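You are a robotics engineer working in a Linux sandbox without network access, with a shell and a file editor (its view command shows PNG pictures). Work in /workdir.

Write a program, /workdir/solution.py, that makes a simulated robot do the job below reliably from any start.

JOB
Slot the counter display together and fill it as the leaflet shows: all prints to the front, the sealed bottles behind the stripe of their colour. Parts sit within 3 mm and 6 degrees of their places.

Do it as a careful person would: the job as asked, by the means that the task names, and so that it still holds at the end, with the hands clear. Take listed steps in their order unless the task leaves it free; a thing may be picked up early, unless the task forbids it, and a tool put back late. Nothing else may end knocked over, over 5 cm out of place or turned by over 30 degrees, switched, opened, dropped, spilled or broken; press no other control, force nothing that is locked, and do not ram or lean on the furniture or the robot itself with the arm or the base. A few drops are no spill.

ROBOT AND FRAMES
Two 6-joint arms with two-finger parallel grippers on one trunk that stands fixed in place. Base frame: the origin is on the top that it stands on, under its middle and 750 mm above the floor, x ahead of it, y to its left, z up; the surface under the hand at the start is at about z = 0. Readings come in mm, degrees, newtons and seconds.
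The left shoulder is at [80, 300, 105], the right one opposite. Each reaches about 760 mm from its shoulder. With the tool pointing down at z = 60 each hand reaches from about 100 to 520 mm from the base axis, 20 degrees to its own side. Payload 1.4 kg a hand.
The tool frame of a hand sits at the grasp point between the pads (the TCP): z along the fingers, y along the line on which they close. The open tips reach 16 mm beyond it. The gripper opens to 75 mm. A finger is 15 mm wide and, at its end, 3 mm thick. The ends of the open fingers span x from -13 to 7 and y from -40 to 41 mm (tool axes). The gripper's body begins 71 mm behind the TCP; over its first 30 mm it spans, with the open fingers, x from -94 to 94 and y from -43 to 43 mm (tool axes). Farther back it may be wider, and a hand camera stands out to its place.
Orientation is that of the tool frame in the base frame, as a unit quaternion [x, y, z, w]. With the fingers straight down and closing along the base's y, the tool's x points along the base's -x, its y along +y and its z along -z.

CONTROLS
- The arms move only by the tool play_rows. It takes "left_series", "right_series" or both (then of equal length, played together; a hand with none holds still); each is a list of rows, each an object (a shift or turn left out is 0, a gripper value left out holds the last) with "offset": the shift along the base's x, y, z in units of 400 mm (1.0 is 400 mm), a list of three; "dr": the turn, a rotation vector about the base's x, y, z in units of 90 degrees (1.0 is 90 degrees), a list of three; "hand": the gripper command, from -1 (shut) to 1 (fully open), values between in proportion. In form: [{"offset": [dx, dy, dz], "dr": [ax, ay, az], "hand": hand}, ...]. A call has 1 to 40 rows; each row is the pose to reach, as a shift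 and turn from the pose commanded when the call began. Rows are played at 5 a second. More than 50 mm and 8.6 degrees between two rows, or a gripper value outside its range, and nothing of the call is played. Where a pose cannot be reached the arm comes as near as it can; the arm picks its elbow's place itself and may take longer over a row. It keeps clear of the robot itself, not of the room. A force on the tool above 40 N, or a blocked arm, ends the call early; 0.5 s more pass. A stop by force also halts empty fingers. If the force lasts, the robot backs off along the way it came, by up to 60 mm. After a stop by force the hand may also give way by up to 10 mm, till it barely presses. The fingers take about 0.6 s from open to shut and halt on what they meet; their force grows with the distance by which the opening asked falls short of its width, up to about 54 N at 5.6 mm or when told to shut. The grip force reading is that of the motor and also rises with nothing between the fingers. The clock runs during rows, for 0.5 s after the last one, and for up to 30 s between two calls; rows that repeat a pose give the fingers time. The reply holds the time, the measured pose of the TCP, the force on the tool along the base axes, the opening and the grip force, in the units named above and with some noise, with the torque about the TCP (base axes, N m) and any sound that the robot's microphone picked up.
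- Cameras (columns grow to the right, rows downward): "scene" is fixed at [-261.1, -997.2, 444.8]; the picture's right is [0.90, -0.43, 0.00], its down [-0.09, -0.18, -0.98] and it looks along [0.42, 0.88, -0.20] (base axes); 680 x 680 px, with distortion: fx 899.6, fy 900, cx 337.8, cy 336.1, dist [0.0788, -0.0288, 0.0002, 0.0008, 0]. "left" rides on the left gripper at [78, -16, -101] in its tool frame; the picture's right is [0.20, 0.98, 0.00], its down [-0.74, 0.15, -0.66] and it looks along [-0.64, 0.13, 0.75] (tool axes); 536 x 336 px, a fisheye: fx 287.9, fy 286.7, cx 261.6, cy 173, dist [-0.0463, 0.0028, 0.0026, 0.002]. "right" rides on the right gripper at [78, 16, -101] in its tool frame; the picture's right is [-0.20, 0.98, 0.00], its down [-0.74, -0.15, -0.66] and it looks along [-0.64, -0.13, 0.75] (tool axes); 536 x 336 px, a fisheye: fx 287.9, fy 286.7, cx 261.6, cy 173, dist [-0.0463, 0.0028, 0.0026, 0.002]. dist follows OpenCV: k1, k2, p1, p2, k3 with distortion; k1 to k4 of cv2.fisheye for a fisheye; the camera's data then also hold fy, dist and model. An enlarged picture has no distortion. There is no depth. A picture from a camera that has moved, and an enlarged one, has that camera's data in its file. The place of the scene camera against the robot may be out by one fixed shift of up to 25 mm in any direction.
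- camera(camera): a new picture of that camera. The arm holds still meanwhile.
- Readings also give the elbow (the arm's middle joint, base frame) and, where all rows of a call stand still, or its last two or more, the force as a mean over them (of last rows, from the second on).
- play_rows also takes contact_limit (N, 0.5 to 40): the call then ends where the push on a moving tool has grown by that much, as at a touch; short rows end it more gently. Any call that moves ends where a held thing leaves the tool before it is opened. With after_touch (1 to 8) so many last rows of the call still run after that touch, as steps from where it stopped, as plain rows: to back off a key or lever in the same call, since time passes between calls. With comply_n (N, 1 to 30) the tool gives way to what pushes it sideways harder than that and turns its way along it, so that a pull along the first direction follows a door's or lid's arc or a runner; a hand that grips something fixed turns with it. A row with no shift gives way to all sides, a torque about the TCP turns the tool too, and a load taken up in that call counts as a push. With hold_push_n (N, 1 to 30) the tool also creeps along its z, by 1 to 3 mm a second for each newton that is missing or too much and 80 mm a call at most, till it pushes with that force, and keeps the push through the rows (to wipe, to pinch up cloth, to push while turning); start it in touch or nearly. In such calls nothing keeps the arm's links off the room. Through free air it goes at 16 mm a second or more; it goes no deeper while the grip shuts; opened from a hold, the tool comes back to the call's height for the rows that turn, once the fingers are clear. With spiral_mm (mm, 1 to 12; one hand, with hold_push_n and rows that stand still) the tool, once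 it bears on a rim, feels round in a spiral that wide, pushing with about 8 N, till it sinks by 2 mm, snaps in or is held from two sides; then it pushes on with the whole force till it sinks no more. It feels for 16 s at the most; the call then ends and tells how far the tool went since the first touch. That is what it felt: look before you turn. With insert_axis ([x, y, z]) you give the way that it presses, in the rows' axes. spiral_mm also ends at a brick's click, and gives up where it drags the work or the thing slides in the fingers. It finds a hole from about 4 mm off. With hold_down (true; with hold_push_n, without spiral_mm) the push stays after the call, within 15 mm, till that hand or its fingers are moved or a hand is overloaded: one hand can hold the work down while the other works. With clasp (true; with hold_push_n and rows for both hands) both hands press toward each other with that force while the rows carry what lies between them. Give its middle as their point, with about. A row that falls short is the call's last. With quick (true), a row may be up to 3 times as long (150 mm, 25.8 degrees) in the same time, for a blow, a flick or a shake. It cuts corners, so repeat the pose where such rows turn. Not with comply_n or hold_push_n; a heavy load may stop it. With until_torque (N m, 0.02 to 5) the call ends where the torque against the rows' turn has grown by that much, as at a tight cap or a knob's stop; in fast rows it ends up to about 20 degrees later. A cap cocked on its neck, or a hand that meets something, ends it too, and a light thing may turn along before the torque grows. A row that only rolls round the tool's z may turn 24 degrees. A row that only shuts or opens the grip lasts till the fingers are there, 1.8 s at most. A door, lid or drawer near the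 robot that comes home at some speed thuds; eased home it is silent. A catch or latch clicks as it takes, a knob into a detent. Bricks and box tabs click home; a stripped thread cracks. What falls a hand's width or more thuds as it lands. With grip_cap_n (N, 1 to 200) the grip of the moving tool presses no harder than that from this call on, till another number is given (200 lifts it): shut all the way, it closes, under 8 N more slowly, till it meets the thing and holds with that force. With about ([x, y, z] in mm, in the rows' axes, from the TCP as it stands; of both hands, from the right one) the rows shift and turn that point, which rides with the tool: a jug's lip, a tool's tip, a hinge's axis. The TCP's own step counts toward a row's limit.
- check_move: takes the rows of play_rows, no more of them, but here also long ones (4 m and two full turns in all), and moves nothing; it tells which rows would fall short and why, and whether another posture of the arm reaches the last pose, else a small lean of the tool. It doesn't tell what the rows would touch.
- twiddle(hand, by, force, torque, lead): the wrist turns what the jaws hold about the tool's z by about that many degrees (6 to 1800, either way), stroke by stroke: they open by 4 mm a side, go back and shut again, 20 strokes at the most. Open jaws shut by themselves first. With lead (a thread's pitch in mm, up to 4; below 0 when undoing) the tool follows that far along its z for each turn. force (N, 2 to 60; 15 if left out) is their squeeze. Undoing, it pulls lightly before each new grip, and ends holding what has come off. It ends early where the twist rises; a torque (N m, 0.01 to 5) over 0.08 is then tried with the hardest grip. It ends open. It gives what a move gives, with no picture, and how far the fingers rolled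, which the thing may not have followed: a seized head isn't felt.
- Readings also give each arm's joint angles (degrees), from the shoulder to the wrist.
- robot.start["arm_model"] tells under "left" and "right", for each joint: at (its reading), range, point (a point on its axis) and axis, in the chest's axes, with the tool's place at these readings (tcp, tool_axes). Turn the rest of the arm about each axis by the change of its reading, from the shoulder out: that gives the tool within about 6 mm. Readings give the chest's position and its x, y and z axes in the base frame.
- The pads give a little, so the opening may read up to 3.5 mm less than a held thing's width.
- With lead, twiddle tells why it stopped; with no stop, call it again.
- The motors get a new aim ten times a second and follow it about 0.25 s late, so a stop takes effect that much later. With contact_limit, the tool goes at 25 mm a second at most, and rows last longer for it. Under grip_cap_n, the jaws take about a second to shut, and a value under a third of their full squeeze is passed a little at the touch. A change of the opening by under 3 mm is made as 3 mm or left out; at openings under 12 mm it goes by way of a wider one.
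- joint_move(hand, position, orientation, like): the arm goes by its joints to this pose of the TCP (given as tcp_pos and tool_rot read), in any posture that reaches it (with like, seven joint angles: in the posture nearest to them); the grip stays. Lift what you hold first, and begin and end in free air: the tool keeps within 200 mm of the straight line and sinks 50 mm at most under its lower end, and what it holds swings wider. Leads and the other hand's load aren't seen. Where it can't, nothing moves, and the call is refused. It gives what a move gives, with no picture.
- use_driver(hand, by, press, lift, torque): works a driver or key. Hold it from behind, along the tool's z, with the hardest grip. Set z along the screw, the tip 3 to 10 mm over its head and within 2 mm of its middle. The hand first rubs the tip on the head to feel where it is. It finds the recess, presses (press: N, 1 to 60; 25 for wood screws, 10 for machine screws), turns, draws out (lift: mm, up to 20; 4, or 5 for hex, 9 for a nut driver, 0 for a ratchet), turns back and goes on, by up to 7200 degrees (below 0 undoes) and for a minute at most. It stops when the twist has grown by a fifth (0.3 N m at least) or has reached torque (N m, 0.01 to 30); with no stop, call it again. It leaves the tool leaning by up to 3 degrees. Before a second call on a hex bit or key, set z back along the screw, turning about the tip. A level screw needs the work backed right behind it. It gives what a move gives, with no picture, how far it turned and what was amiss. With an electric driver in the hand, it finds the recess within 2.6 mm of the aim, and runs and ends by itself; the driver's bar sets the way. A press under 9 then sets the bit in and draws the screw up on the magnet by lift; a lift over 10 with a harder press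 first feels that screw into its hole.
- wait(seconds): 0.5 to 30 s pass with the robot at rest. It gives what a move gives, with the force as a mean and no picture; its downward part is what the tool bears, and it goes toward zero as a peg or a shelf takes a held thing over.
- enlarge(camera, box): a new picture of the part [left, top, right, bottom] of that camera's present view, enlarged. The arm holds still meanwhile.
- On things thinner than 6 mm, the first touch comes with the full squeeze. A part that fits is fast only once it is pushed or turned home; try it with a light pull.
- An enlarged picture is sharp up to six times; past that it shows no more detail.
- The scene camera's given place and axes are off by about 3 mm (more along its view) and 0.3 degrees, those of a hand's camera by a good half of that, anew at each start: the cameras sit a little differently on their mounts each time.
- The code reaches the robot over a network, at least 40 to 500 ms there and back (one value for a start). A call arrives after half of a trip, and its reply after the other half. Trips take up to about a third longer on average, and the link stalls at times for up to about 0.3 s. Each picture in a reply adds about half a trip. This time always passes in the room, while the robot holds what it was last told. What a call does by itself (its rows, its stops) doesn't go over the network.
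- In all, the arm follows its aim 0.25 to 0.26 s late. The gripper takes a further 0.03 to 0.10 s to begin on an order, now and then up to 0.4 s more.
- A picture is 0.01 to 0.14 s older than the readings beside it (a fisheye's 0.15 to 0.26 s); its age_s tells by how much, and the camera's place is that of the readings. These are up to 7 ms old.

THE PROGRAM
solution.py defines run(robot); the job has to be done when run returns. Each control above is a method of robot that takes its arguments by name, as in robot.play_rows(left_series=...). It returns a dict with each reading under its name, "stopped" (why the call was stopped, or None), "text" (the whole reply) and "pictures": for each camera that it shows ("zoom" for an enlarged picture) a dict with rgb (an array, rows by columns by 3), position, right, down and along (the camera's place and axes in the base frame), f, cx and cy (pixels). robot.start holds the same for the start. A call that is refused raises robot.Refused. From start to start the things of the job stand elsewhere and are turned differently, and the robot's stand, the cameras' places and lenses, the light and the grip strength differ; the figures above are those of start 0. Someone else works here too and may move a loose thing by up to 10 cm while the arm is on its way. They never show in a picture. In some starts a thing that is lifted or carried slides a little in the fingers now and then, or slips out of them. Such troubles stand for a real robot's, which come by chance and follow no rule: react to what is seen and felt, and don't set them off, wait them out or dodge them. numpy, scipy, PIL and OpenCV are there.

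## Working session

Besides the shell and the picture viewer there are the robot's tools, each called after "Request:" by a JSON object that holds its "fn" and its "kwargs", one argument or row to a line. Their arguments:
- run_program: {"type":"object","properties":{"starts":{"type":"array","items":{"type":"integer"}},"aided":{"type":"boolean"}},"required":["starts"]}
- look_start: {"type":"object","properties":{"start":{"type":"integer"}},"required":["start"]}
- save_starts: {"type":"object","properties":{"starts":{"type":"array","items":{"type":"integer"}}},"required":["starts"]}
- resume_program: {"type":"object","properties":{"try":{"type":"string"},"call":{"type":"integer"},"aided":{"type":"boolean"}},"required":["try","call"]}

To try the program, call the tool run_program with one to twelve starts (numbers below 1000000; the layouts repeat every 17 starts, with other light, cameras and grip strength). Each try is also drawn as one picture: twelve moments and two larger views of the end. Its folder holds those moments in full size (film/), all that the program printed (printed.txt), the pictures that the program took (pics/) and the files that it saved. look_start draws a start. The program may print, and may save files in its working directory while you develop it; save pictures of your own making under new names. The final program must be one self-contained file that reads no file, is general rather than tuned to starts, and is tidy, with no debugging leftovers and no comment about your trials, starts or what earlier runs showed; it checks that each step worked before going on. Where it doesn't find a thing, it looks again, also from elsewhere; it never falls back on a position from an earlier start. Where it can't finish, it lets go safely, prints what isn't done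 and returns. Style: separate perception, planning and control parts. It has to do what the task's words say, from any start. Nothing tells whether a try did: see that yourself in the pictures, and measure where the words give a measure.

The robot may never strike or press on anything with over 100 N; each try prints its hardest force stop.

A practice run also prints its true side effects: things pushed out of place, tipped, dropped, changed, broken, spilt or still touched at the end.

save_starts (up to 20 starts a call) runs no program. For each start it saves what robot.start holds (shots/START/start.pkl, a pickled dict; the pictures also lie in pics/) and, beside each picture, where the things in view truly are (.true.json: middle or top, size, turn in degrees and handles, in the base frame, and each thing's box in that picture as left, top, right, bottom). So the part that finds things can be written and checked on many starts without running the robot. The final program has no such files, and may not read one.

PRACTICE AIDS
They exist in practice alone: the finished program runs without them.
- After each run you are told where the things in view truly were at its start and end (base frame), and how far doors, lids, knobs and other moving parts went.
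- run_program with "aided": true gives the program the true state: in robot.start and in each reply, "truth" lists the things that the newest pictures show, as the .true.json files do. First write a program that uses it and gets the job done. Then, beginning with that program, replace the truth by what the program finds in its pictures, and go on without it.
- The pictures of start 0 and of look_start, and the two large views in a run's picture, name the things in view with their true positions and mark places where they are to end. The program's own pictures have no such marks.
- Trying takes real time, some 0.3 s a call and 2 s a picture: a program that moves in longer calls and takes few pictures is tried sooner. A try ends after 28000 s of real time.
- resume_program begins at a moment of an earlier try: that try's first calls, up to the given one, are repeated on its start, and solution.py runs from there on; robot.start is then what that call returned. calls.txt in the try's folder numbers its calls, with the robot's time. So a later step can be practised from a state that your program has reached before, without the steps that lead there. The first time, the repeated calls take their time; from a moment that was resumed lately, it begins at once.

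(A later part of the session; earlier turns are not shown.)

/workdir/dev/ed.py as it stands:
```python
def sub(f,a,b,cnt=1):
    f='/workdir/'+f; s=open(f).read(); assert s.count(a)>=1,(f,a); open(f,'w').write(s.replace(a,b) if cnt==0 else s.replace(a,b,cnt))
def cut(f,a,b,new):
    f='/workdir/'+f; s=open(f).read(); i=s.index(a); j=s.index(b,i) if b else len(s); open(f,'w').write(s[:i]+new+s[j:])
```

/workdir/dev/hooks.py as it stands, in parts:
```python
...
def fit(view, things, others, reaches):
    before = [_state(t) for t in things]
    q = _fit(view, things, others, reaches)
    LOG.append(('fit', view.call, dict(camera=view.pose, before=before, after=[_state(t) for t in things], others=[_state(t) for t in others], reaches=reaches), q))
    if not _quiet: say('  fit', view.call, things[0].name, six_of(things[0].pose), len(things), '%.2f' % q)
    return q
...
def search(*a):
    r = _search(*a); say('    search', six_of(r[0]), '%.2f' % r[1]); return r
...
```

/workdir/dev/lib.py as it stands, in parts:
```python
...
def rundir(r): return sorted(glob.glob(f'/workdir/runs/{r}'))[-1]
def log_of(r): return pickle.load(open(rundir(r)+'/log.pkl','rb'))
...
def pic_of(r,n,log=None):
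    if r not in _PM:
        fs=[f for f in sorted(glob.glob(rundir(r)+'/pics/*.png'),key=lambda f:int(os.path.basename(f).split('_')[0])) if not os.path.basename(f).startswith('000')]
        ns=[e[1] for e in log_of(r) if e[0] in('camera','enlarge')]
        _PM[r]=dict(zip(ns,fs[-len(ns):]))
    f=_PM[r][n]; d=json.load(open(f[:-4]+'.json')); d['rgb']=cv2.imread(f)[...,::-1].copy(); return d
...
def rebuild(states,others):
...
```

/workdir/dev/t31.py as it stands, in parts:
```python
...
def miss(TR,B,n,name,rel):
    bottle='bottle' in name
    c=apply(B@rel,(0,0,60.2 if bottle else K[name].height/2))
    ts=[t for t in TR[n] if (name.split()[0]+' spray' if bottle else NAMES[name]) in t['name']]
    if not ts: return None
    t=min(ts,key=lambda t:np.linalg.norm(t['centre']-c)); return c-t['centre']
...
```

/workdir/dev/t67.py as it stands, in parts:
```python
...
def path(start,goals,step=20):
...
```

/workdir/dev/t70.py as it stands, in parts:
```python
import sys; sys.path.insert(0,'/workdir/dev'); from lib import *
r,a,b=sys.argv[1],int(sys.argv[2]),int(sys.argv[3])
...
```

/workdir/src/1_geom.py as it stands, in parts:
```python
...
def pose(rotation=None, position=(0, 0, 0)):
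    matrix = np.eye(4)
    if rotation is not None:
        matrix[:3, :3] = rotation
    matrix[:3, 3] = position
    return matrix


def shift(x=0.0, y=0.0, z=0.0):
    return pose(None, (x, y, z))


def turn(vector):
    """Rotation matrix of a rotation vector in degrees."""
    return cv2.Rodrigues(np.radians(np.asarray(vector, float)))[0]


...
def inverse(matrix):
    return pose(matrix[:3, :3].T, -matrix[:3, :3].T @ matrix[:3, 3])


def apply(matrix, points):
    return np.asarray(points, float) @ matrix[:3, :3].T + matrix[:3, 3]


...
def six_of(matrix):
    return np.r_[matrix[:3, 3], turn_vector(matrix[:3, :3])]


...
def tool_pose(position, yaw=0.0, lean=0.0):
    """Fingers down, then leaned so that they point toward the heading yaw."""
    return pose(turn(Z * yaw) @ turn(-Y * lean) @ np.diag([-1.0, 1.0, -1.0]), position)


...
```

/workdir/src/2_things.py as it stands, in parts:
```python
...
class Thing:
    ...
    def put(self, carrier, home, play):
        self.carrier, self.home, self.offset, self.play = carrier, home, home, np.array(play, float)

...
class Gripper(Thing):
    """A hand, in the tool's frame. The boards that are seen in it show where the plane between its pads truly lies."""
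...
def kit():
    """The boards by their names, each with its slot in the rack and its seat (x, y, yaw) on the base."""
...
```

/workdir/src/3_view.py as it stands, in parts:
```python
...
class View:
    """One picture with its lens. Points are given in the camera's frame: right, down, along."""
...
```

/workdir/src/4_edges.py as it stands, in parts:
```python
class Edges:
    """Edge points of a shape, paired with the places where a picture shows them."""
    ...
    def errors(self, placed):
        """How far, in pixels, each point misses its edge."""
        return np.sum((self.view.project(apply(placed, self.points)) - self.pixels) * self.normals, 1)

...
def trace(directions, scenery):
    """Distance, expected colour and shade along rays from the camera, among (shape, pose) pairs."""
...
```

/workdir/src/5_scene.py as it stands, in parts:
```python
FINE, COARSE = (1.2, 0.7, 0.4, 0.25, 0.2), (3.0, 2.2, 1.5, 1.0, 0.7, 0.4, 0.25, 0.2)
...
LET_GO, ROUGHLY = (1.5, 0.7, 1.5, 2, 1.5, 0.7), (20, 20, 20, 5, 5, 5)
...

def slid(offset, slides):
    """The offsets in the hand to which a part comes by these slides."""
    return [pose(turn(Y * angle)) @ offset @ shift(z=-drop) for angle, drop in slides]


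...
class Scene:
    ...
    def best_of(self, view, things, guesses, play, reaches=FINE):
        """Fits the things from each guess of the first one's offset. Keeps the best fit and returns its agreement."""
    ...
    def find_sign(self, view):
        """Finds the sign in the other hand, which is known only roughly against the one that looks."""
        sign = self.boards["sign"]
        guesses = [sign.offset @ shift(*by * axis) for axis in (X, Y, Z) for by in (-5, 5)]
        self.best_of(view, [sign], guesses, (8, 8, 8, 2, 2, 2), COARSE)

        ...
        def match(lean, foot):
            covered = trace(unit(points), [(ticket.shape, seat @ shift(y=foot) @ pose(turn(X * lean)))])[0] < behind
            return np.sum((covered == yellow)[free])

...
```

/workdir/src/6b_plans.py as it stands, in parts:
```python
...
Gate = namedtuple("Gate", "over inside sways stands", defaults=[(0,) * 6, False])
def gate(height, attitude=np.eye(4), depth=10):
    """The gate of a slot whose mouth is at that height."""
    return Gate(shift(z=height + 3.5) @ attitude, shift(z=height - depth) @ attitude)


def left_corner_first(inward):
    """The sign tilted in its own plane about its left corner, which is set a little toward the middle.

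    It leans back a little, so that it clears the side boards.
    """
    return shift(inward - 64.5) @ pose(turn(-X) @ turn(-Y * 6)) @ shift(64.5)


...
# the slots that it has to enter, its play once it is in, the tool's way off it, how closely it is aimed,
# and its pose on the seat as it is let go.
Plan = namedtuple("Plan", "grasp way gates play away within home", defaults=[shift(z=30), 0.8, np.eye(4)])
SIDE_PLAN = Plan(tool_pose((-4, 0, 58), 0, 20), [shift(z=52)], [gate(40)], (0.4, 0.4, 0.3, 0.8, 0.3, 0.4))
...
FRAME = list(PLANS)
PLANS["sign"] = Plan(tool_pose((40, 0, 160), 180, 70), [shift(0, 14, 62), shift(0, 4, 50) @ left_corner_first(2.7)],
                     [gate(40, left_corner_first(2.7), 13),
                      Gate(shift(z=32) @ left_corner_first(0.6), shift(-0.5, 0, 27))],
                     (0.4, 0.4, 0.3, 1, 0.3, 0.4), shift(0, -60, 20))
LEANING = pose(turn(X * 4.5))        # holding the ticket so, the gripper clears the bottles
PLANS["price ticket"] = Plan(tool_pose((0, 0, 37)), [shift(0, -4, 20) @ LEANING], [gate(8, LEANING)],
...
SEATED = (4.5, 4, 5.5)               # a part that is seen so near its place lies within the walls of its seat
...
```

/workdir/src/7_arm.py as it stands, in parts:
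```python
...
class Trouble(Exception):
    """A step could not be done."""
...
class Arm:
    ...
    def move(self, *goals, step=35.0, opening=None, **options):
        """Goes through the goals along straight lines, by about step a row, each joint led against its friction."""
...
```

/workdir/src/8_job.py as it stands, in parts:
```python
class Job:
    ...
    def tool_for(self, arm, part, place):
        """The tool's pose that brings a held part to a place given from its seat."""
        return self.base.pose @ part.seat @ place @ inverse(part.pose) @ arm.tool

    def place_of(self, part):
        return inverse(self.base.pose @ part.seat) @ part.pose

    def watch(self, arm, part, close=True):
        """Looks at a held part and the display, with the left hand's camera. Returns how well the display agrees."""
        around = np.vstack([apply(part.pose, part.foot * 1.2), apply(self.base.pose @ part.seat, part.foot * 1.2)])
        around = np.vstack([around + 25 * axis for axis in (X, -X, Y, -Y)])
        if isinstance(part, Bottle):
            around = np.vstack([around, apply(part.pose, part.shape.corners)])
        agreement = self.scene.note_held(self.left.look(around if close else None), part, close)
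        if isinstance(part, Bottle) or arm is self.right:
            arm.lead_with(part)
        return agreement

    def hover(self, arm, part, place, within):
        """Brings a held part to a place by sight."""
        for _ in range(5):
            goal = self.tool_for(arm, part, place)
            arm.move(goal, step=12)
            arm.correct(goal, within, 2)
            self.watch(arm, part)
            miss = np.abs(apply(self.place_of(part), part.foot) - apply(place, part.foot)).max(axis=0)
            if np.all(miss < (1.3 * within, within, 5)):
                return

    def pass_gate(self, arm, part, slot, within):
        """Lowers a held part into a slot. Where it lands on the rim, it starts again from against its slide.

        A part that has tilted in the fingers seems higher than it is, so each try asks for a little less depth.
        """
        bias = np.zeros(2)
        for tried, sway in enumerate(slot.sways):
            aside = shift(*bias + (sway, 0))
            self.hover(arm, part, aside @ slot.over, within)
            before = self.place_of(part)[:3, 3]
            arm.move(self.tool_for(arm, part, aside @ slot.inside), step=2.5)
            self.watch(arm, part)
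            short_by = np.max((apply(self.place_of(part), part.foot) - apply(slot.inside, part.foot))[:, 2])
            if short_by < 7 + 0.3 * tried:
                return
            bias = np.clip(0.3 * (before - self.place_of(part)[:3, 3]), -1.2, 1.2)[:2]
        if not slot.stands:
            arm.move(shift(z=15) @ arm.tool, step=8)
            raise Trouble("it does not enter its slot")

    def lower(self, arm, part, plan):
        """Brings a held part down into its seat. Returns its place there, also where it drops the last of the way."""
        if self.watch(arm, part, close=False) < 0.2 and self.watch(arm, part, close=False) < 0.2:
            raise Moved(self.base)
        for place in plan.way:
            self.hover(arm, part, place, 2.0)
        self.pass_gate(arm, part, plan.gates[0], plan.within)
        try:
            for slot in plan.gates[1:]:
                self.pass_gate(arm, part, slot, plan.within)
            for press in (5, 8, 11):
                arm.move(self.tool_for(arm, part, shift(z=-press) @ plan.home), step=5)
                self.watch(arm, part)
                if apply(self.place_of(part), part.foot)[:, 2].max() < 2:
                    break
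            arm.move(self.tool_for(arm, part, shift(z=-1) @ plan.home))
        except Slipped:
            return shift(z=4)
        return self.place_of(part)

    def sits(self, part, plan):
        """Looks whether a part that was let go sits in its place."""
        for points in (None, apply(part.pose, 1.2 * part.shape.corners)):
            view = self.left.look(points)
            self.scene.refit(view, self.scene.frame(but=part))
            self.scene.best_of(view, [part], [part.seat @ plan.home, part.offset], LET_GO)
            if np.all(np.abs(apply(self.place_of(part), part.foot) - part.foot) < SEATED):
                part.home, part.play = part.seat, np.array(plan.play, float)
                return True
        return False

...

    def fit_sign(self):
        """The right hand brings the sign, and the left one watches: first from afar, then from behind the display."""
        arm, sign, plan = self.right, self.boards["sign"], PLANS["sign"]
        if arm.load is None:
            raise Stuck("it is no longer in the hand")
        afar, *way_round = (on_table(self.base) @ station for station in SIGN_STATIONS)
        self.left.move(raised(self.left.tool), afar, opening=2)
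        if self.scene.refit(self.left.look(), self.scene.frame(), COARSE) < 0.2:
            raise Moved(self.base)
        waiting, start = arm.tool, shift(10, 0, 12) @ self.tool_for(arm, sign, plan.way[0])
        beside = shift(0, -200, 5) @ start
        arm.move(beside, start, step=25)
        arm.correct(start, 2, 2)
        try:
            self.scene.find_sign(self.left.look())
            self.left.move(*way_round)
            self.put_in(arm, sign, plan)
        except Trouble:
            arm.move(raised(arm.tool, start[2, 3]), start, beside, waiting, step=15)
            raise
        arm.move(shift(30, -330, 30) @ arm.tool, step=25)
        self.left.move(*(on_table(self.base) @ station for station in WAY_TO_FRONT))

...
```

```bash
cd /workdir; cat > dev/t80.py <<'EOF'
from lib import *
import re
# the seated sign (last watch before it is let go): residuals of each edge with the sign at its true seat
for d in sorted(glob.glob('/workdir/runs/03[02]_*')+glob.glob('/workdir/runs/029_*')):
    r=os.path.basename(d); L=log_of(r)
    tr=open(d+'/trace.txt').read()
    m=list(re.finditer(r'best_of (\d+) sign \d+ \S+ play \S+ .*\n    at (.*)\n(?:.*\n){1,8}?  SITS sign True',tr))
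    if not m: continue
    n=int(m[-1].group(1))
    es=[e for e in L if e[0]=='fit' and e[1]==n]
    v=View(pic_of(r,n)); v.pose=es[0][2]['camera']
    e=max([e for e in es if e[2]['after'][0]['name']=='base'],key=lambda e:e[3]); T,O=rebuild(e[2]['after'],e[2]['others'])
    O=[o for o in O if o.name!='sign']; s=kit()['sign']; eye=inverse(v.pose); P=eye@T[0].pose@s.seat
    scn=[(t.shape,eye@t.pose) for t in T+O]+[(s.shape,P)]
    E=Edges(v,s.shape,P,scn,np.radians(.9)*v.focal[0]); er=-E.errors(P)*np.linalg.norm(apply(P,E.points),axis=1)/v.focal[0]; p=E.points; ok=E.weights>.2
    G=dict(Lf=(p[:,0]<-64)&(p[:,1]<0)&(p[:,2]>1),Lb=(p[:,0]<-64)&(p[:,1]>0)&(p[:,2]>1),Rb=(p[:,0]>64)&(p[:,2]>1),bot=p[:,2]<.5)
    out=''
    for k,g in G.items():
        g=g&ok
        out+=' %s n%3d %5.2f'%(k,g.sum(),np.median(er[g]) if g.any() else np.nan)
        if k!='bot' and g.sum()>5: out+=' (%5.2f %5.2f)'%tuple(np.median(er[g][o]) for o in np.array_split(np.argsort(p[g][:,2]),2))
    print(r,n,'cam',inverse(P)[:3,3].round(),'f %d'%v.focal[0],out,'| seen',' '.join(m[-1].group(2).split(']')[0].split()))
EOF
cd dev; OMP_NUM_THREADS=1 python3 t80.py
```

```text
029_start60 548 cam [-157.   62.  220.] f 518  Lf n 55  1.29 ( 1.17  1.31) Lb n 22 -1.35 (-1.32 -1.46) Rb n 17 -0.88 (-0.91 -0.82) bot n 35 -0.38 | seen [-0.2 -0.6 -1.1 -0.2 -0.6 -0.9
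029_start61 531 cam [-158.   67.  226.] f 553  Lf n 63  0.25 ( 1.13  0.25) Lb n 19 -0.10 (-0.08 -0.11) Rb n 16 -0.33 (-0.28 -0.37) bot n 48  0.23 | seen [ 0.6 -0.3 -2.7 0.6 -0.3 -2.9
029_start62 582 cam [-158.   64.  228.] f 558  Lf n 61 -0.12 (-0.04 -0.19) Lb n 23  0.02 ( 0.00  0.03) Rb n 16  0.37 ( 0.35  0.41) bot n 53  0.35 | seen [ 0. -0.1 -0.8 0. 0.2 -1.
029_start63 596 cam [-159.   61.  222.] f 562  Lf n 55 -0.74 (-0.55 -1.08) Lb n  3  1.35 Rb n 14  0.23 ( 0.19  0.30) bot n 45  0.26 | seen [-0.6 0.3 0.4 -0.6 0.2 -0.4
029_start64 555 cam [-149.   66.  225.] f 562  Lf n 59  0.09 ( 2.98  0.05) Lb n 31 -0.14 (-0.16 -0.13) Rb n 16 -0.26 (-0.22 -0.31) bot n 54  0.20 | seen [-0.6 0.3 0.4 -0.6 0. -0.2
029_start65 507 cam [-157.   58.  222.] f 515  Lf n 57 -0.60 (-0.48 -0.75) Lb n 26  0.70 ( 0.64  0.76) Rb n 16  0.04 ( 0.03  0.04) bot n 49  0.39 | seen [ 0.4 -0.1 -3.5 0.4 -0.3 -3.
029_start66 489 cam [-163.   67.  225.] f 550  Lf n 61 -0.36 (-0.27 -0.47) Lb n 23  0.23 ( 0.20  0.24) Rb n 16  0.08 ( 0.07  0.11) bot n 52  0.45 | seen [-0.9 0.7 1.2 -0.9 0.4 0.3
029_start68 505 cam [-157.   61.  221.] f 532  Lf n 49 -0.60 (-0.39 -0.89) Lb n 19  0.21 ( 0.14  0.27) Rb n 16  0.59 ( 0.51  0.61) bot n 53  0.23 | seen [-2.7 1.5 5.1 -2.7 1.2 3.2
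029_start69 537 cam [-158.   64.  226.] f 567  Lf n 50  0.11 ( 0.27 -0.08) Lb n 23 -0.09 (-0.38  0.13) Rb n 15  0.53 ( 0.51  0.54) bot n 47  0.17 | seen [-1.4 0.3 1.9 -1.4 0.7 0.9
029_start70 501 cam [-155.   64.  223.] f 567  Lf n 48  0.33 ( 0.20  0.38) Lb n 19 -0.21 (-0.16 -0.28) Rb n 15 -0.62 (-0.56 -0.71) bot n 51  0.15 | seen [ 0.6 -0.3 -3.3 0.5 -0.5 -3.8
029_start71 562 cam [-156.   64.  225.] f 570  Lf n 59  0.27 ( 0.20  0.29) Lb n 37 -0.29 (-0.25 -0.31) Rb n 15 -0.76 (-0.73 -0.87) bot n 50 -0.33 | seen [ 1.6 -1.1 -3.2 1.6 -1. -3.1
030_start67 492 cam [-159.   67.  222.] f 552  Lf n 62  0.64 ( 3.06  0.60) Lb n 26 -0.43 (-0.39 -0.55) Rb n 15 -0.96 (-0.86 -1.16) bot n 52 -0.47 | seen [ 1.2 -0.6 -2. 1.2 -0.9 -2.
030_start72 486 cam [-155.   64.  225.] f 529  Lf n 61  0.51 ( 0.67  0.41) Lb n  5  1.45 Rb n 17  0.24 ( 0.19  0.28) bot n 48  0.05 | seen [-2.9 1.3 5.7 -2.9 1.3 3.2
030_start74 471 cam [-165.   67.  225.] f 537  Lf n 55 -0.19 (-0.17 -0.21) Lb n  4  0.94 Rb n 16  0.12 ( 0.13  0.12) bot n 49  0.50 | seen [-2.4 1.7 4.3 -2.4 1.1 2.2
030_start75 453 cam [-158.   62.  224.] f 544  Lf n 52 -0.05 (-0.00 -0.09) Lb n 23  0.10 ( 0.08  0.12) Rb n 15 -0.53 (-0.54 -0.50) bot n 28 -0.06 | seen [ 0.6 -0.5 -1.9 0.6 -0.7 -1.9
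030_start76 482 cam [-161.   63.  231.] f 575  Lf n 58 -0.48 (-0.40 -0.60) Lb n  7  0.34 ( 1.74  0.31) Rb n 15  0.28 ( 0.27  0.29) bot n 53  0.51 | seen [ 0.4 -0.2 -3.3 0.4 -0.1 -2.8
030_start77 495 cam [-161.   62.  225.] f 530  Lf n 59  0.40 ( 0.39  0.40) Lb n 38 -0.40 (-0.37 -0.41) Rb n 16  0.32 ( 0.35  0.30) bot n 50  0.29 | seen [-1.3 0.6 1.9 -1.3 0.8 1.1
030_start78 502 cam [-161.   67.  224.] f 555  Lf n 59 -0.29 (-0.23 -0.34) Lb n 28  0.13 ( 0.11  0.15) Rb n 16 -0.20 (-0.19 -0.23) bot n 51  0.36 | seen [ 1.7 -1.1 -3.4 1.7 -0.9 -2.6
030_start79 502 cam [-155.   67.  228.] f 561  Lf n 61  0.08 ( 0.77  0.08) Lb n 20 -0.07 (-0.04 -0.08) Rb n 16 -0.17 (-0.12 -0.21) bot n 51  0.29 | seen [ 0.6 -0.5 -2.7 0.6 -0.3 -2.5
030_start80 477 cam [-157.   64.  223.] f 556  Lf n 58  0.03 ( 0.15 -0.11) Lb n 13  0.23 ( 0.20  0.23) Rb n 15  0.40 ( 0.37  0.42) bot n 50  0.25 | seen [-0.6 0. 0.2 -0.6 0.4 -0.2
030_start81 499 cam [-159.   61.  224.] f 554  Lf n 51  0.45 ( 0.26  0.58) Lb n 27 -0.68 (-0.57 -0.81) Rb n 15 -0.81 (-0.71 -0.95) bot n 30 -0.00 | seen [ 0.5 -0. -2.8 0.5 -0.7 -2.2
030_start82 460 cam [-159.   60.  221.] f 515  Lf n 51 -0.37 (-0.30 -0.46) Lb n 15  0.16 ( 0.10  0.19) Rb n 16  0.27 ( 0.18  0.29) bot n 51  0.49 | seen [-0.7 0.5 0.3 -0.7 0.3 -0.1
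032_start73 489 cam [-161.   66.  225.] f 562  Lf n 59 -0.40 (-0.31 -0.48) Lb n 45  0.32 ( 0.27  0.36) Rb n 15 -0.66 (-0.65 -0.67) bot n 52 -0.06 | seen [ 1.2 -0.7 -3. 1.2 -1. -2.9
032_start83 476 cam [-160.   68.  227.] f 558  Lf n 53  0.66 ( 0.73  0.59) Lb n 20 -0.94 (-0.97 -0.91) Rb n 16  0.23 ( 0.19  0.24) bot n 49 -0.07 | seen [-2.5 1. 4.6 -2.5 1.1 2.9
032_start84 646 cam [-160.   67.  225.] f 557  Lf n 63 -0.11 ( 3.13 -0.38) Lb n 27 -0.22 (-0.30 -0.17) Rb n 16  0.04 ( 0.07  0.02) bot n 52 -0.08 | seen [-2. 1. 4.3 -2. 0.7 2.1
032_start85 508 cam [-158.   57.  223.] f 538  Lf n 56  0.09 ( 0.04  0.11) Lb n 22 -0.04 ( 0.01 -0.07) Rb n 15  0.23 ( 0.23  0.24) bot n 50  0.50 | seen [-0.9 0.6 1. -0.9 0.6 0.5
032_start87 476 cam [-155.   63.  226.] f 571  Lf n 51  0.64 ( 0.57  0.65) Lb n 25 -0.56 (-0.52 -0.59) Rb n 15 -0.73 (-0.71 -0.82) bot n 52 -0.28 | seen [ 0.4 -0.6 -2.5 0.4 -0.8 -2.1
032_start88 859 cam [-160.   65.  224.] f 566  Lf n 29  0.35 ( 1.80 -0.44) Lb n 60  1.67 ( 2.76  0.81) Rb n  1 -1.58 bot n  0   nan | seen [-1.9 9. -2.5 -1.9 6.7 -3.2
032_start89 490 cam [-153.   61.  223.] f 530  Lf n 53  0.03 ( 0.28 -0.27) Lb n 25 -0.45 (-0.49 -0.39) Rb n 16  0.66 ( 0.58  0.71) bot n 53 -0.14 | seen [-2.5 0.8 4.9 -2.5 1.1 2.9
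032_start90 565 cam [-157.   63.  221.] f 565  Lf n 47 -0.67 (-0.54 -0.84) Lb n  5  0.41 Rb n 15  0.25 ( 0.17  0.27) bot n 50  0.38 | seen [ 1.6 -1. -3.4 1.6 -0.6 -2.8
032_start91 512 cam [-156.   65.  228.] f 568  Lf n 56 -0.03 ( 0.14 -0.25) Lb n  6  0.58 ( 1.67 -0.20) Rb n 16  0.48 ( 0.47  0.49) bot n 52  0.22 | seen [-2. 0.9 4.2 -2.1 1.1 2.2
032_start92 516 cam [-154.   62.  225.] f 558  Lf n 51 -0.82 (-0.60 -1.04) Lb n 20  0.32 ( 0.26  0.35) Rb n 16 -0.70 (-0.75 -0.64) bot n 46 -0.18 | seen [ 0.8 -0.7 -2.7 0.8 -1.2 -2.5
032_start93 504 cam [-160.   65.  237.] f 567  Lf n 23  0.52 ( 2.16  0.15) Lb n 53  0.86 ( 1.73  0.09) Rb n  0   nan bot n  0   nan | seen [-9.3 12.2 23. -9.5 9.6 17.
```

```bash
cd /workdir; awk '/ 50[0-9] | 51[0-9] /' runs/032_start90/trace.txt | grep move | cut -c1-220; echo; awk '/ 43[5-9] | 44[0-7] /' runs/030_start76/trace.txt | grep move | cut -c1-220;  echo; awk '/ 46[0-9] /' runs/029_start65/trace.txt | grep move | cut -c1-220
```

```text
  move 501 r [344. 214. 225.] miss [-0.4  1.3  7.   0.9 -0.4  0.4] dq [-0.  -0.1 -0.7 -0.2 -0.5  0.1] sag [-0.  -0.7 -0.5 -0.6 -0.4  0.1]
  move 503 r [341. 213. 234.] miss [-0.1 -0.4 -0.4 -0.3 -0.1  0. ] dq [-0.   0.  -0.1  0.4 -0.  -0.3] sag [-0.  -0.7 -0.5 -0.6 -0.4  0.1]
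  move 504 r [342. 213. 235.] miss [ 0.8  0.3  1.3  0.2 -0.2  0. ] dq [-0.1  0.  -0.1 -0.2 -0.1 -0.1] sag [-0.  -0.7 -0.4 -0.8 -0.3  0.2]
  move 505 r [341. 213. 233.] miss [ 0.1 -0.2 -1.1 -0.1  0.1 -0. ] dq [-0.  -0.   0.2 -0.1  0.  -0. ] sag [ 0.  -0.7 -0.4 -0.7 -0.3  0.3]
  move 507 r [342. 212. 233.] miss [-1.1  0.5 -1.1 -0.1  0.2  0.2] dq [ 0.1  0.1  0.1 -0.  -0.2  0.1] sag [ 0.  -0.7 -0.4 -0.7 -0.3  0.3]
  move 508 r [341. 212. 235.] miss [-1.8  0.8  0.1 -0.1  0.2  0.3] dq [ 0.2  0.1 -0.2  0.3 -0.1  0.1] sag [-0.  -0.7 -0.4 -0.7 -0.2  0.2]
  move 509 r [343. 212. 235.] miss [-0.   0.3  0.4 -0.   0.1  0. ] dq [-0.   0.1 -0.3  0.2 -0.1  0.1] sag [-0.1 -0.8 -0.3 -0.9 -0.1  0.2]
  move 511 r [343. 212. 221.] miss [-0.7  0.7  3.   0.   0.   0.3] dq [ 0.1  0.1 -0.7  0.6 -0.1 -0. ] sag [-0.1 -0.8 -0.3 -0.9 -0.1  0.2]
  move 513 r [344. 213. 227.] miss [-0.2 -2.1  3.4  0.2 -0.2 -0.1] dq [-0.1 -0.6  0.2  0.2 -0.   0. ] sag [-0.1 -0.8 -0.3 -0.9 -0.1  0.2]
  move 514 r [345. 215. 227.] miss [ 1.1 -0.1  3.5  0.6 -0.3 -0.2] dq [-0.1 -0.2  0.  -0.5  0.   0.1] sag [-0.1 -0.4 -0.4 -0.9 -0.1  0.1]
  move 515 r [345. 215. 226.] miss [ 1.6  0.5  2.   0.5 -0.1 -0. ] dq [-0.1  0.1 -0.2 -0.4 -0.2  0.1] sag [ 0.  -0.3 -0.4 -0.6 -0.1  0.1]
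  move 517 r [345. 216. 226.] miss [ 1.6  1.   3.4  0.5 -0.3 -0.1] dq [-0.1  0.1 -0.5 -0.2 -0.1 -0. ] sag [ 0.  -0.3 -0.4 -0.6 -0.1  0.1]
  move 518 r [345. 216. 226.] miss [ 1.6  0.8  3.4  0.6 -0.4 -0.1] dq [-0.1  0.  -0.3 -0.5 -0.1 -0.1] sag [ 0.1 -0.4 -0.1 -0.5 -0.   0.1]

  move 436 r [341. 213. 216.] miss [-1.6 -0.1 -0.4 -0.1 -0.   0.2] dq [ 0.1 -0.2  0.4 -0.1  0.  -0. ] sag [ 0.  -0.7 -0.1 -0.9 -0.2 -0.1]
  move 438 r [341. 213. 223.] miss [-0.7 -2.7  2.6  0.2 -0.1 -0.2] dq [-0.1 -0.8  0.8 -0.1  0.1  0.1] sag [ 0.  -0.7 -0.1 -0.9 -0.2 -0.1]
  move 439 r [341. 215. 219.] miss [-1.1 -0.6 -1.9 -0.2  0.1  0.1] dq [ 0.1 -0.1  0.5 -0.   0.  -0. ] sag [ 0.1 -0.2 -0.5 -0.8 -0.3 -0.2]
  move 440 r [340. 216. 222.] miss [-1.7  0.3  1.4 -0.2  0.   0.2] dq [ 0.2  0.1 -0.6  0.8  0.  -0.1] sag [ 0.  -0.1 -0.8 -0.7 -0.3 -0.2]
  move 442 r [340. 217. 224.] miss [-1.   0.8  3.2  0.2 -0.2  0.1] dq [ 0.1 -0.1 -0.4  0.2  0.   0.1] sag [ 0.  -0.1 -0.8 -0.7 -0.3 -0.2]
  move 443 r [341. 216. 223.] miss [-0.2  0.1  2.9  0.3  0.  -0. ] dq [-0.  -0.1 -0.2 -0.  -0.2  0.2] sag [-0.  -0.1 -0.6 -0.8 -0.3 -0.2]
  move 444 r [342. 215. 223.] miss [ 1.2 -0.6  2.4  0.3 -0.1 -0.2] dq [-0.2 -0.1 -0.1 -0.1 -0.2  0.1] sag [-0.   0.  -0.4 -0.8 -0.2 -0.3]
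  move 446 r [339. 201. 212.] miss [ 0.4  1.9  7.9  1.1 -0.2  0.2] dq [-0.  -0.1 -0.7 -0.5 -0.4  0.4] sag [-0.   0.  -0.4 -0.8 -0.2 -0.3]

  move 460 r [340. 210. 229.] miss [-0.1 -0.4  0.1 -0.1 -0.   0.1] dq [ 0.  -0.  -0.1  0.2  0.1 -0.1] sag [ 0.2 -0.1 -0.7 -0.5 -0.3 -0.2]
  move 462 r [340. 210. 219.] miss [-0.8 -0.6  5.6  0.5 -0.3  0.1] dq [ 0.  -0.5 -0.2  0.1 -0.1 -0. ] sag [ 0.2 -0.1 -0.7 -0.5 -0.3 -0.2]
  move 464 r [340. 213. 221.] miss [-1.1  0.3  2.9  0.  -0.2  0. ] dq [ 0.2 -0.1 -0.5  0.5  0.2 -0.1] sag [ 0.2 -0.1 -0.7 -0.5 -0.3 -0.2]
  move 465 r [340. 214. 220.] miss [-0.4  2.   1.8  0.6 -0.3  0.2] dq [ 0.1 -0.1  0.2 -0.9 -0.   0.1] sag [ 0.1 -0.  -0.4 -0.8 -0.4 -0.1]
  move 466 r [340. 214. 220.] miss [-0.5  1.8  1.9  0.5 -0.2  0.1] dq [ 0.1 -0.1  0.1 -0.7 -0.   0.2] sag [-0.  -0.  -0.5 -0.3 -0.3 -0.2]
  move 468 r [338. 215. 220.] miss [-2.3  3.2  2.   0.4 -0.3  0.5] dq [ 0.3  0.1 -0.2 -0.5 -0.1  0. ] sag [ 0.1 -0.  -0.4 -0.8 -0.4 -0.1]
  move 469 r [341. 214. 220.] miss [ 0.2  1.6  2.4  0.6 -0.2  0.1] dq [ 0.   0.1 -0.2 -0.5 -0.2  0. ] sag [-0.1 -0.1 -0.3 -0.5 -0.3 -0.1]
```

```bash
cd /workdir; cat > dev/t81.py <<'EOF'
import re,glob,sys,numpy as np,collections
A=collections.defaultdict(list); G=collections.defaultdict(list)
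for d in sorted(sum((glob.glob('/workdir/runs/%s_*'%p) for p in sys.argv[1:]),[])):
    last=at=None
    try: f=open(d+'/trace.txt')
    except: continue
    for l in f:
        m=re.match(r'  best_of (\d+) (\S+) \d+ (\S+) play',l)
        if m: last=(float(m.group(3)),d[-11:],m.group(1))
        if l.startswith('    at ['): at=np.array(l.split('[')[1].split(']')[0].split(),float).reshape(2,3)
        w=l.split()
        if w[:1]==['SITS'] and w[2]=='True': A['bottle' if w[1] in('rb','mb','lb') else w[1]].append(last)
        if w[:1]==['GATE']: G[('bottle' if w[1] in('rb','mb','lb') else w[1],w[2])].append((np.abs(at[:,1]).max(),np.abs(at[:,0]).max(),d[-11:],last[2]))
for k,v in A.items(): v.sort(); print(k,len(v),'median',v[len(v)//2][0],v[:5])
for k,v in G.items(): v.sort(reverse=True); print(k,len(v),'y median',v[len(v)//2][0],[(float(a),c,d) for a,b,c,d in v[:4]],'x',sorted(float(b) for a,b,c,d in v)[-3:])
EOF
python3 dev/t81.py 029 030 032
```

```text
lsb 36 median 0.83 [(0.61, '032_start86', '63'), (0.75, '030_start82', '57'), (0.75, '032_start83', '58'), (0.75, '032_start92', '58'), (0.76, '029_start63', '60')]
rsb 36 median 0.68 [(0.59, '032_start90', '110'), (0.61, '029_start63', '93'), (0.61, '032_start73', '124'), (0.62, '032_start83', '99'), (0.62, '032_start85', '114')]
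ld 36 median 0.41 [(0.03, '029_start71', '117'), (0.05, '032_start92', '117'), (0.07, '029_start63', '121'), (0.09, '030_start75', '114'), (0.11, '029_start64', '124')]
lsd 35 median 0.54 [(0.44, '030_start72', '164'), (0.47, '029_start60', '164'), (0.48, '029_start69', '171'), (0.48, '029_start71', '150'), (0.48, '030_start78', '170')]
rsd 35 median 0.45 [(0.35, '032_start83', '209'), (0.38, '032_start93', '190'), (0.39, '029_start69', '207'), (0.39, '029_start71', '187'), (0.4, '029_start65', '198')]
fb 34 median 0.56 [(0.49, '030_start74', '233'), (0.49, '032_start93', '222'), (0.5, '029_start63', '223'), (0.51, '032_start92', '226'), (0.52, '029_start61', '266')]
bottle 203 median 0.35 [(0.13, '032_start83', '405'), (0.13, '032_start90', '434'), (0.13, '032_start93', '292'), (0.14, '030_start78', '408'), (0.14, '032_start87', '389')]
sign 33 median 0.56 [(0.12, '032_start93', '508'), (0.3, '032_start88', '864'), (0.47, '029_start60', '552'), (0.5, '029_start61', '535'), (0.5, '032_start92', '520')]
pt 32 median 0.21 [(0.17, '029_start68', '538'), (0.17, '032_start93', '537'), (0.19, '032_start92', '547'), (0.2, '029_start64', '602'), (0.2, '029_start66', '522')]
('lsb', '40') 36 y median 0.3 [(0.7, '030_start79', '54'), (0.6, '029_start65', '53'), (0.6, '030_start77', '63'), (0.5, '032_start85', '66')] x [1.2, 1.8, 2.1]
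('rsb', '40') 36 y median 0.3 [(0.9, '032_start73', '114'), (0.8, '032_start92', '80'), (0.7, '029_start66', '82'), (0.6, '032_start89', '77')] x [0.9, 1.2, 1.2]
('ld', '8') 36 y median 0.3 [(0.7, '030_start67', '104'), (0.6, '030_start78', '121'), (0.6, '030_start76', '117'), (0.5, '032_start86', '122')] x [1.2, 1.4, 1.7]
('lsd', '50') 38 y median 0.5 [(2.5, '030_start79', '148'), (2.2, '029_start61', '161'), (1.7, '030_start78', '145'), (1.5, '030_start81', '143')] x [1.5, 1.5, 2.4]
('lsd', '25') 38 y median 0.6 [(1.8, '032_start85', '185'), (1.8, '032_start90', '177'), (1.6, '030_start78', '151'), (1.3, '032_start89', '146')] x [3.6, 4.4, 4.4]
('lsd', '8') 35 y median 0.3 [(0.7, '030_start78', '160'), (0.6, '030_start67', '144'), (0.5, '030_start81', '155'), (0.5, '032_start91', '159')] x [1.1, 1.2, 1.5]
('rsd', '50') 35 y median 0.3 [(1.9, '032_start86', '189'), (1.2, '032_start85', '219'), (1.0, '032_start90', '212'), (1.0, '032_start89', '190')] x [1.2, 1.8, 2.3]
('rsd', '25') 35 y median 0.4 [(0.9, '029_start71', '174'), (0.8, '032_start93', '178'), (0.7, '030_start81', '191'), (0.7, '030_start77', '209')] x [1.5, 1.6, 1.6]
('rsd', '8') 35 y median 0.4 [(0.8, '030_start67', '178'), (0.8, '030_start82', '192'), (0.7, '029_start67', '191'), (0.7, '032_start90', '230')] x [0.7, 0.8, 0.8]
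('fb', '40') 37 y median 0.3 [(0.9, '030_start81', '228'), (0.9, '029_start60', '229'), (0.8, '029_start63', '217'), (0.8, '030_start80', '225')] x [1.0, 1.1, 1.2]
('bottle', '72') 204 y median 0.7 [(3.5, '032_start85', '428'), (3.1, '029_start60', '314'), (3.1, '032_start84', '335'), (2.8, '030_start74', '357')] x [2.6, 2.7, 2.9]
('bottle', '42') 204 y median 0.5 [(2.4, '030_start75', '384'), (2.1, '032_start84', '406'), (2.0, '029_start68', '451'), (1.9, '032_start85', '434')] x [2.3, 2.7, 2.8]
('sign', '44') 37 y median 0.8 [(11.1, '032_start93', '461'), (3.2, '030_start67', '468'), (2.1, '029_start71', '541'), (1.5, '029_start63', '508')] x [3.7, 6.8, 7.6]
('sign', '37') 34 y median 0.7 [(13.4, '032_start93', '498'), (3.1, '032_start88', '857'), (2.4, '029_start63', '528'), (1.5, '030_start67', '490')] x [3.2, 4.1, 4.2]
('pt', '8') 32 y median 0.3 [(0.8, '029_start69', '564'), (0.8, '029_start62', '608'), (0.7, '032_start91', '538'), (0.7, '030_start80', '506')] x [1.5, 1.7, 1.8]
```

```bash
cd /workdir; cat > /tmp/e1.py <<'EOF'
import sys; sys.path.insert(0,'/workdir/dev')
from ed import sub
P='/workdir/src/6b_plans.py'; J='/workdir/src/8_job.py'; S='/workdir/src/5_scene.py'
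sub(P,'''# and its pose on the seat as it is let go.
Plan = namedtuple("Plan", "grasp way gates play away within home", defaults=[shift(z=30), 0.8, np.eye(4)])''',
'''# its pose on the seat as it is let go, and how well it then has to agree with a picture.
Plan = namedtuple("Plan", "grasp way gates play away within home agreement", defaults=[shift(z=30), 0.8, np.eye(4), 0])''')
sub(P,'''PLANS["sign"] = Plan(tool_pose((40, 0, 160), 180, 70), [shift(0, 14, 62), shift(0, 4, 50) @ left_corner_first(2.7)],
                     [gate(40, left_corner_first(2.7), 13),
                      Gate(shift(z=32) @ left_corner_first(0.6), shift(-0.5, 0, 27))],
                     (0.4, 0.4, 0.3, 1, 0.3, 0.4), shift(0, -60, 20))
''','''PLANS["sign"] = Plan(tool_pose((40, 0, 160), 180, 70), [shift(0, 3, 48) @ left_corner_first(1)],
                     [gate(40, left_corner_first(2.5), 14.5),
                      Gate(shift(z=29) @ left_corner_first(0.6), shift(-0.5, 0, 24), (0, -1, 0))],
                     (0.4, 0.4, 0.3, 1, 0.3, 0.4), shift(0, -60, 20), agreement=0.35)
BEHIND_POSTS, ON_POST = shift(0, 14, 62), shift(0, 4.5, 40) @ left_corner_first(-4)      # places of the sign
''')
sub(J,'''    def watch(self, arm, part, close=True):''','''    def miss(self, part, place=np.eye(4)):
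        """By how much each end of a part's foot misses a place, along the axes of its seat."""
        return apply(self.place_of(part), part.foot) - apply(place, part.foot)

    def watch(self, arm, part, close=True):''')
sub(J,'''            miss = np.abs(apply(self.place_of(part), part.foot) - apply(place, part.foot)).max(axis=0)
            if np.all(miss < (1.3 * within, within, 5)):''','''            if np.all(np.abs(self.miss(part, place)) < (1.3 * within, within, 5)):''')
sub(J,'''            short_by = np.max((apply(self.place_of(part), part.foot) - apply(slot.inside, part.foot))[:, 2])
            if short_by < 7 + 0.3 * tried:''','''            _, beside, short_by = self.miss(part, slot.inside).T
            if short_by.max() < 7 + 0.3 * tried and np.abs(beside).max() < 5:''')
sub(J,'''                if apply(self.place_of(part), part.foot)[:, 2].max() < 2:''','''                if self.miss(part)[:, 2].max() < 2:''')
sub(J,'''            self.scene.best_of(view, [part], [part.seat @ plan.home, part.offset], LET_GO)
            if np.all(np.abs(apply(self.place_of(part), part.foot) - part.foot) < SEATED):''','''            agreement = self.scene.best_of(view, [part], [part.seat @ plan.home, part.offset], LET_GO)
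            if agreement >= plan.agreement and np.all(np.abs(self.miss(part)) < SEATED):''')
sub(J,'''    def fit_sign(self):''','''    def feel_post(self, arm, sign):
        """Sets the sign's corner on a post: that shows how far the camera misjudges its distance.

        The sign's seat is moved by as much along the line of sight.
        """
        self.watch(arm, sign, close=False)
        for place in (BEHIND_POSTS, shift(z=11) @ ON_POST):
            self.hover(arm, sign, place, 2.5)
        arm.move(self.tool_for(arm, sign, shift(z=-8) @ ON_POST), step=2.5)
        self.watch(arm, sign)
        error = self.miss(sign, ON_POST)[0, 2]
        if abs(error) > 10:
            raise Trouble("it is not where it seems to be")
        sight = apply(self.place_of(sign), sign.foot[0]) - (inverse(self.base.pose @ sign.seat) @ self.left.camera)[:3, 3]
        sign.seat = sign.seat @ shift(*sight * error / sight[2])

    def fit_sign(self):''')
sub(J,'''self.tool_for(arm, sign, plan.way[0])
        beside''','''self.tool_for(arm, sign, BEHIND_POSTS)
        beside''')
sub(J,'''            self.left.move(*way_round)
''','''            self.left.move(*way_round)
            self.feel_post(arm, sign)
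''')
EOF
python3 /tmp/e1.py; cat dev/t79.py | head -30; grep -n "find_sign\|sign 6" runs/032_start93/trace.txt | head
```

```text
# the sign's true height against the right tool's, over the run
import sys,pickle,glob,numpy as np
for d in sorted(sum((glob.glob('/workdir/runs/%s_start*'%p) for p in sys.argv[1:]),[])):
    try: L=pickle.load(open(d+'/log.pkl','rb'))
    except Exception: continue
    out=[]; last=None; k=0
    for name,n,kw,rep in L:
        if name=='fit' or 'truth' not in rep or 'right_tcp_pos' not in rep: continue
        if rep['right_grasp_force']<15 or rep['right_opening']>6 or rep['right_opening']<1: continue
        for t in rep['truth']:
            if 'sign' in t['name']:
                dz=rep['right_tcp_pos'][2]-t['centre'][2]
                if last is None: first=dz
                if last is None or abs(dz-last)>2.9: out.append('%d:%+.0f(t%d,y%d)'%(n,dz-first,t['tilt'],t['centre'][1])); last=dz
                if t['centre'][1]>200: k+=1
        if k>3: break
    print(d.split('/')[-1],' '.join(out[1:8]))
948:  best_of 420 sign 6 0.52 play 8 [ 8.  -4.5  5.6 -0.6 -0.2  1.1]Traceback (most recent call last):
  File "/tmp/e1.py", line 4, in <module>
    sub(P,'''# and its pose on the seat as it is let go.
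    ~~~^^^^^^^^^^^^^^^^^^^^^^^^^^^^^^^^^^^^^^^^^^^^^^^^^
    Plan = namedtuple("Plan", "grasp way gates play away within home", defaults=[shift(z=30), 0.8, np.eye(4)])''',
    ^^^^^^^^^^^^^^^^^^^^^^^^^^^^^^^^^^^^^^^^^^^^^^^^^^^^^^^^^^^^^^^^^^^^^^^^^^^^^^^^^^^^^^^^^^^^^^^^^^^^^^^^^^^^^^
    '''# its pose on the seat as it is let go, and how well it then has to agree with a picture.
    ^^^^^^^^^^^^^^^^^^^^^^^^^^^^^^^^^^^^^^^^^^^^^^^^^^^^^^^^^^^^^^^^^^^^^^^^^^^^^^^^^^^^^^^^^^^^
    Plan = namedtuple("Plan", "grasp way gates play away within home agreement", defaults=[shift(z=30), 0.8, np.eye(4), 0])''')
    ^^^^^^^^^^^^^^^^^^^^^^^^^^^^^^^^^^^^^^^^^^^^^^^^^^^^^^^^^^^^^^^^^^^^^^^^^^^^^^^^^^^^^^^^^^^^^^^^^^^^^^^^^^^^^^^^^^^^^^^^^^^
  File "/workdir/dev/ed.py", line 2, in sub
    f='/workdir/'+f; s=open(f).read(); assert s.count(a)>=1,(f,a); open(f,'w').write(s.replace(a,b) if cnt==0 else s.replace(a,b,cnt))
                       ~~~~^^^
FileNotFoundError: [Errno 2] No such file or directory: '/workdir//workdir/src/6b_plans.py'
```

```bash
cd /workdir; sed -i "s#'/workdir/src/#'src/#g" /tmp/e1.py; python3 /tmp/e1.py; cat > dev/t82.py <<'EOF'
from lib import *
import re,time
# find_sign offline: from perturbed starts, which guess sets find the right fit
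def guesses(offset,kind):
    if kind==0: return [offset @ shift(*by * axis) for axis in (X, Y, Z) for by in (-5, 5)]
    return [g @ shift(*d) for g in slid(offset,[(a,z) for a in (0,-6,6) for z in (-6,6,18,30)]) for d in ((0,0,0),)]+[offset @ shift(*by * axis) for axis in (X, Y) for by in (-6, 6)]
rng=np.random.default_rng(0)
for r in sys.argv[1:]:
    L=log_of(r); n=int(re.search(r'best_of (\d+) sign 6 ',open(rundir(r)+'/trace.txt').read()).group(1))
    es=[e for e in L if e[0]=='fit' and e[1]==n]; v=View(pic_of(r,n)); v.pose=es[0][2]['camera']
    e=max(es,key=lambda e:e[3]); S,O=rebuild(e[2]['after'],e[2]['others']); s=S[0]; good=s.offset
    hand=Gripper(); hand.offset=s.carrier.offset; s.carrier=hand
    o0=es[0][2]['before'][0]['offset']@shift(5,0,0)
    def best(gs,play):
        fits=[]
        for g in gs:
            s.put(hand,g,play); fits.append((fit(v,[s],O,COARSE),s.offset))
        fits.sort(key=lambda p:-p[0]); return fits
    t=time.time(); f=best(guesses(o0,1),(8,8,8,2,2,2)); good=f[0][1]
    wrong=[q for q,o in f if np.linalg.norm(six_of(inverse(good)@o)[:3])>7]
    print(r,'was %.2f'%e[3],'now %.2f'%f[0][0],six_of(inverse(o0)@good).round(1),'right',len(f)-len(wrong),'best wrong %.2f'%max(wrong+[0]),'%.1fs'%(time.time()-t))
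    for k in range(3):
        a,z=rng.uniform(-8,8),rng.uniform(-8,32); d=rng.uniform(-9,9,2); o=pose(turn(Y*-a))@good@shift(*d,z)
        f=best(guesses(o,1),(8,8,8,2,2,2)); print('     ',np.round([a,z,*d]),'%.2f'%f[0][0],six_of(inverse(good)@f[0][1]).round(1))
EOF
cd dev; OMP_NUM_THREADS=1 python3 t82.py 032_start93 032_start90 032_start85 030_start80 029_start63
```

```text
032_start93 was 0.52 now 0.83 [  0.3  -8.5 -26.7  -0.9   0.1   2. ] right 6 best wrong 0.59 1.9s
      [ 2.  3. -8. -9.] 0.83 [-0.7 -0.9  0.  -0.   0.   0.3]
      [ 5. 29.  2.  4.] 0.83 [-0.2 -0.2  0.   0.  -0.   0.1]
      [ 1. 29.  6. -9.] 0.83 [-0.2 -0.3  0.   0.  -0.   0.1]
032_start90 was 0.78 now 0.78 [  8.1  -8.6 -15.5  -0.9  -4.    2.5] right 5 best wrong 0.49 2.0s
      [ 6. -7.  4. -6.] 0.78 [-2.  -2.7  0.2 -0.3  0.3  0.8]
      [ 6. 14. -4. -1.] 0.78 [-1.5 -2.   0.1 -0.2  0.1  0.6]
      [-8. -3.  3.  3.] 0.78 [-0.8 -1.2  0.1 -0.1  0.1  0.4]
032_start85 was 0.73 now 0.74 [ 2.2 -2.7 -6.8 -0.9  0.5 -0. ] right 12 best wrong 0.40 1.9s
      [2. 7. 9. 9.] 0.76 [ 0.1 -0.1  0.  -0.2  0.1 -0.1]
      [ 3. 18.  3. -2.] 0.75 [-0.  -0.1  0.  -0.2  0.1 -0.1]
      [-6. 21.  0. -3.] 0.73 [ 0.3  0.3 -0.   0.2 -0.3 -0. ]
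030_start80 was 0.59 now 0.59 [  2.9  -4.7 -11.5  -0.7  -1.    0.4] right 7 best wrong 0.34 2.0s
      [-0. 28.  8. -3.] 0.59 [-0.1 -0.1  0.   0.1 -0.   0. ]
      [ 1.  5.  2. -3.] 0.59 [-0.1 -0.1  0.   0.  -0.   0. ]
      [-2. 28. -5.  2.] 0.59 [-0.3 -0.4  0.   0.1 -0.1  0.2]
029_start63 was 0.75 now 0.74 [ -1.6 -10.7 -11.7  -1.   -0.3   2.4] right 12 best wrong 0.45 2.2s
      [-7. 25.  5. -5.] 0.75 [-0.6 -0.9 -0.  -0.1  0.   0.3]
      [ 6. -6. -3. -6.] 0.76 [-1.3 -1.7 -0.  -0.2  0.1  0.4]
      [-1. 24. -5. -8.] 0.76 [-1.  -1.5 -0.  -0.1  0.   0.4]
```

```bash
cd /workdir; cat > /tmp/e2.py <<'EOF'
import sys; sys.path.insert(0,'/workdir/dev')
from ed import sub
P='src/6b_plans.py'; J='src/8_job.py'; S='src/5_scene.py'
sub(S,'''        guesses = [sign.offset @ shift(*by * axis) for axis in (X, Y, Z) for by in (-5, 5)]
''','''        guesses = [guess @ shift(y=aside) for guess in slid(sign.offset, SIGN_SLIDES) for aside in (-6, 6)]
''')
sub(S,'''

def slid(''','''SIGN_SLIDES = [(angle, drop) for angle in (0, -6, 6) for drop in (-4, 8, 20, 32, 44)]


def slid(''')
sub(J,'shift(10, 0, 12) @','shift(12, 0, 20) @')
EOF
python3 /tmp/e2.py; sed -n 14,24p src/5_scene.py; awk 'length>120{print FILENAME": "FNR}' src/*.py; grep -n "^STEP\|TROUBLE\|GATE pt" runs/032_start73/trace.txt | tail -8; grep -n "^STEP\|TROUBLE" runs/032_start86/trace.txt | tail -8
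```

```text
# The slides that are tried: each a turn about the grip and a drop.
SHORT_SLIDES = (0, 0), (0, 3), (0, 6), (0, -3), (4, 2), (-4, 2), (8, 0)
LONG_SLIDES = [(angle, drop) for angle in (0, -7, 7) for drop in (0, 10)]
BOTTLE_SLIDES = [(angle, drop) for angle in (0, -7, 7) for drop in (0, 8, 16, 24)]
SIGN_SLIDES = [(angle, drop) for angle in (0, -6, 6) for drop in (-4, 8, 20, 32, 44)]


def slid(offset, slides):
    """The offsets in the hand to which a part comes by these slides."""
    return [pose(turn(Y * angle)) @ offset @ shift(z=-drop) for angle, drop in slides]
src/8_job.py: 227
895:STEP 13 put in bottle 6 of 6 call 405 t 594.3
989:STEP 14 fit the sign call 440 t 642.7
1105:STEP 15 fit the price ticket call 495 t 824.0
1220:  TROUBLE 554 Trouble('it does not enter its slot')
1221:STEP 15 fit the price ticket call 554 t 899.9
1334:  TROUBLE 605 Trouble('it does not enter its slot')
1335:STEP 15 fit the price ticket call 605 t 969.8
1427:  TROUBLE 648 Trouble('it does not enter its slot')
714:STEP 11 put in bottle 4 of 6 call 337 t 514.6
817:STEP 12 put in bottle 5 of 6 call 376 t 566.5
906:STEP 13 put in bottle 6 of 6 call 411 t 615.8
933:  TROUBLE 439 Trouble('no bottle is found that can be taken')
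934:STEP 13 put in bottle 6 of 6 call 439 t 705.8
961:  TROUBLE 467 Trouble('no bottle is found that can be taken')
962:STEP 13 put in bottle 6 of 6 call 467 t 819.2
989:  TROUBLE 495 Trouble('no bottle is found that can be taken')
```

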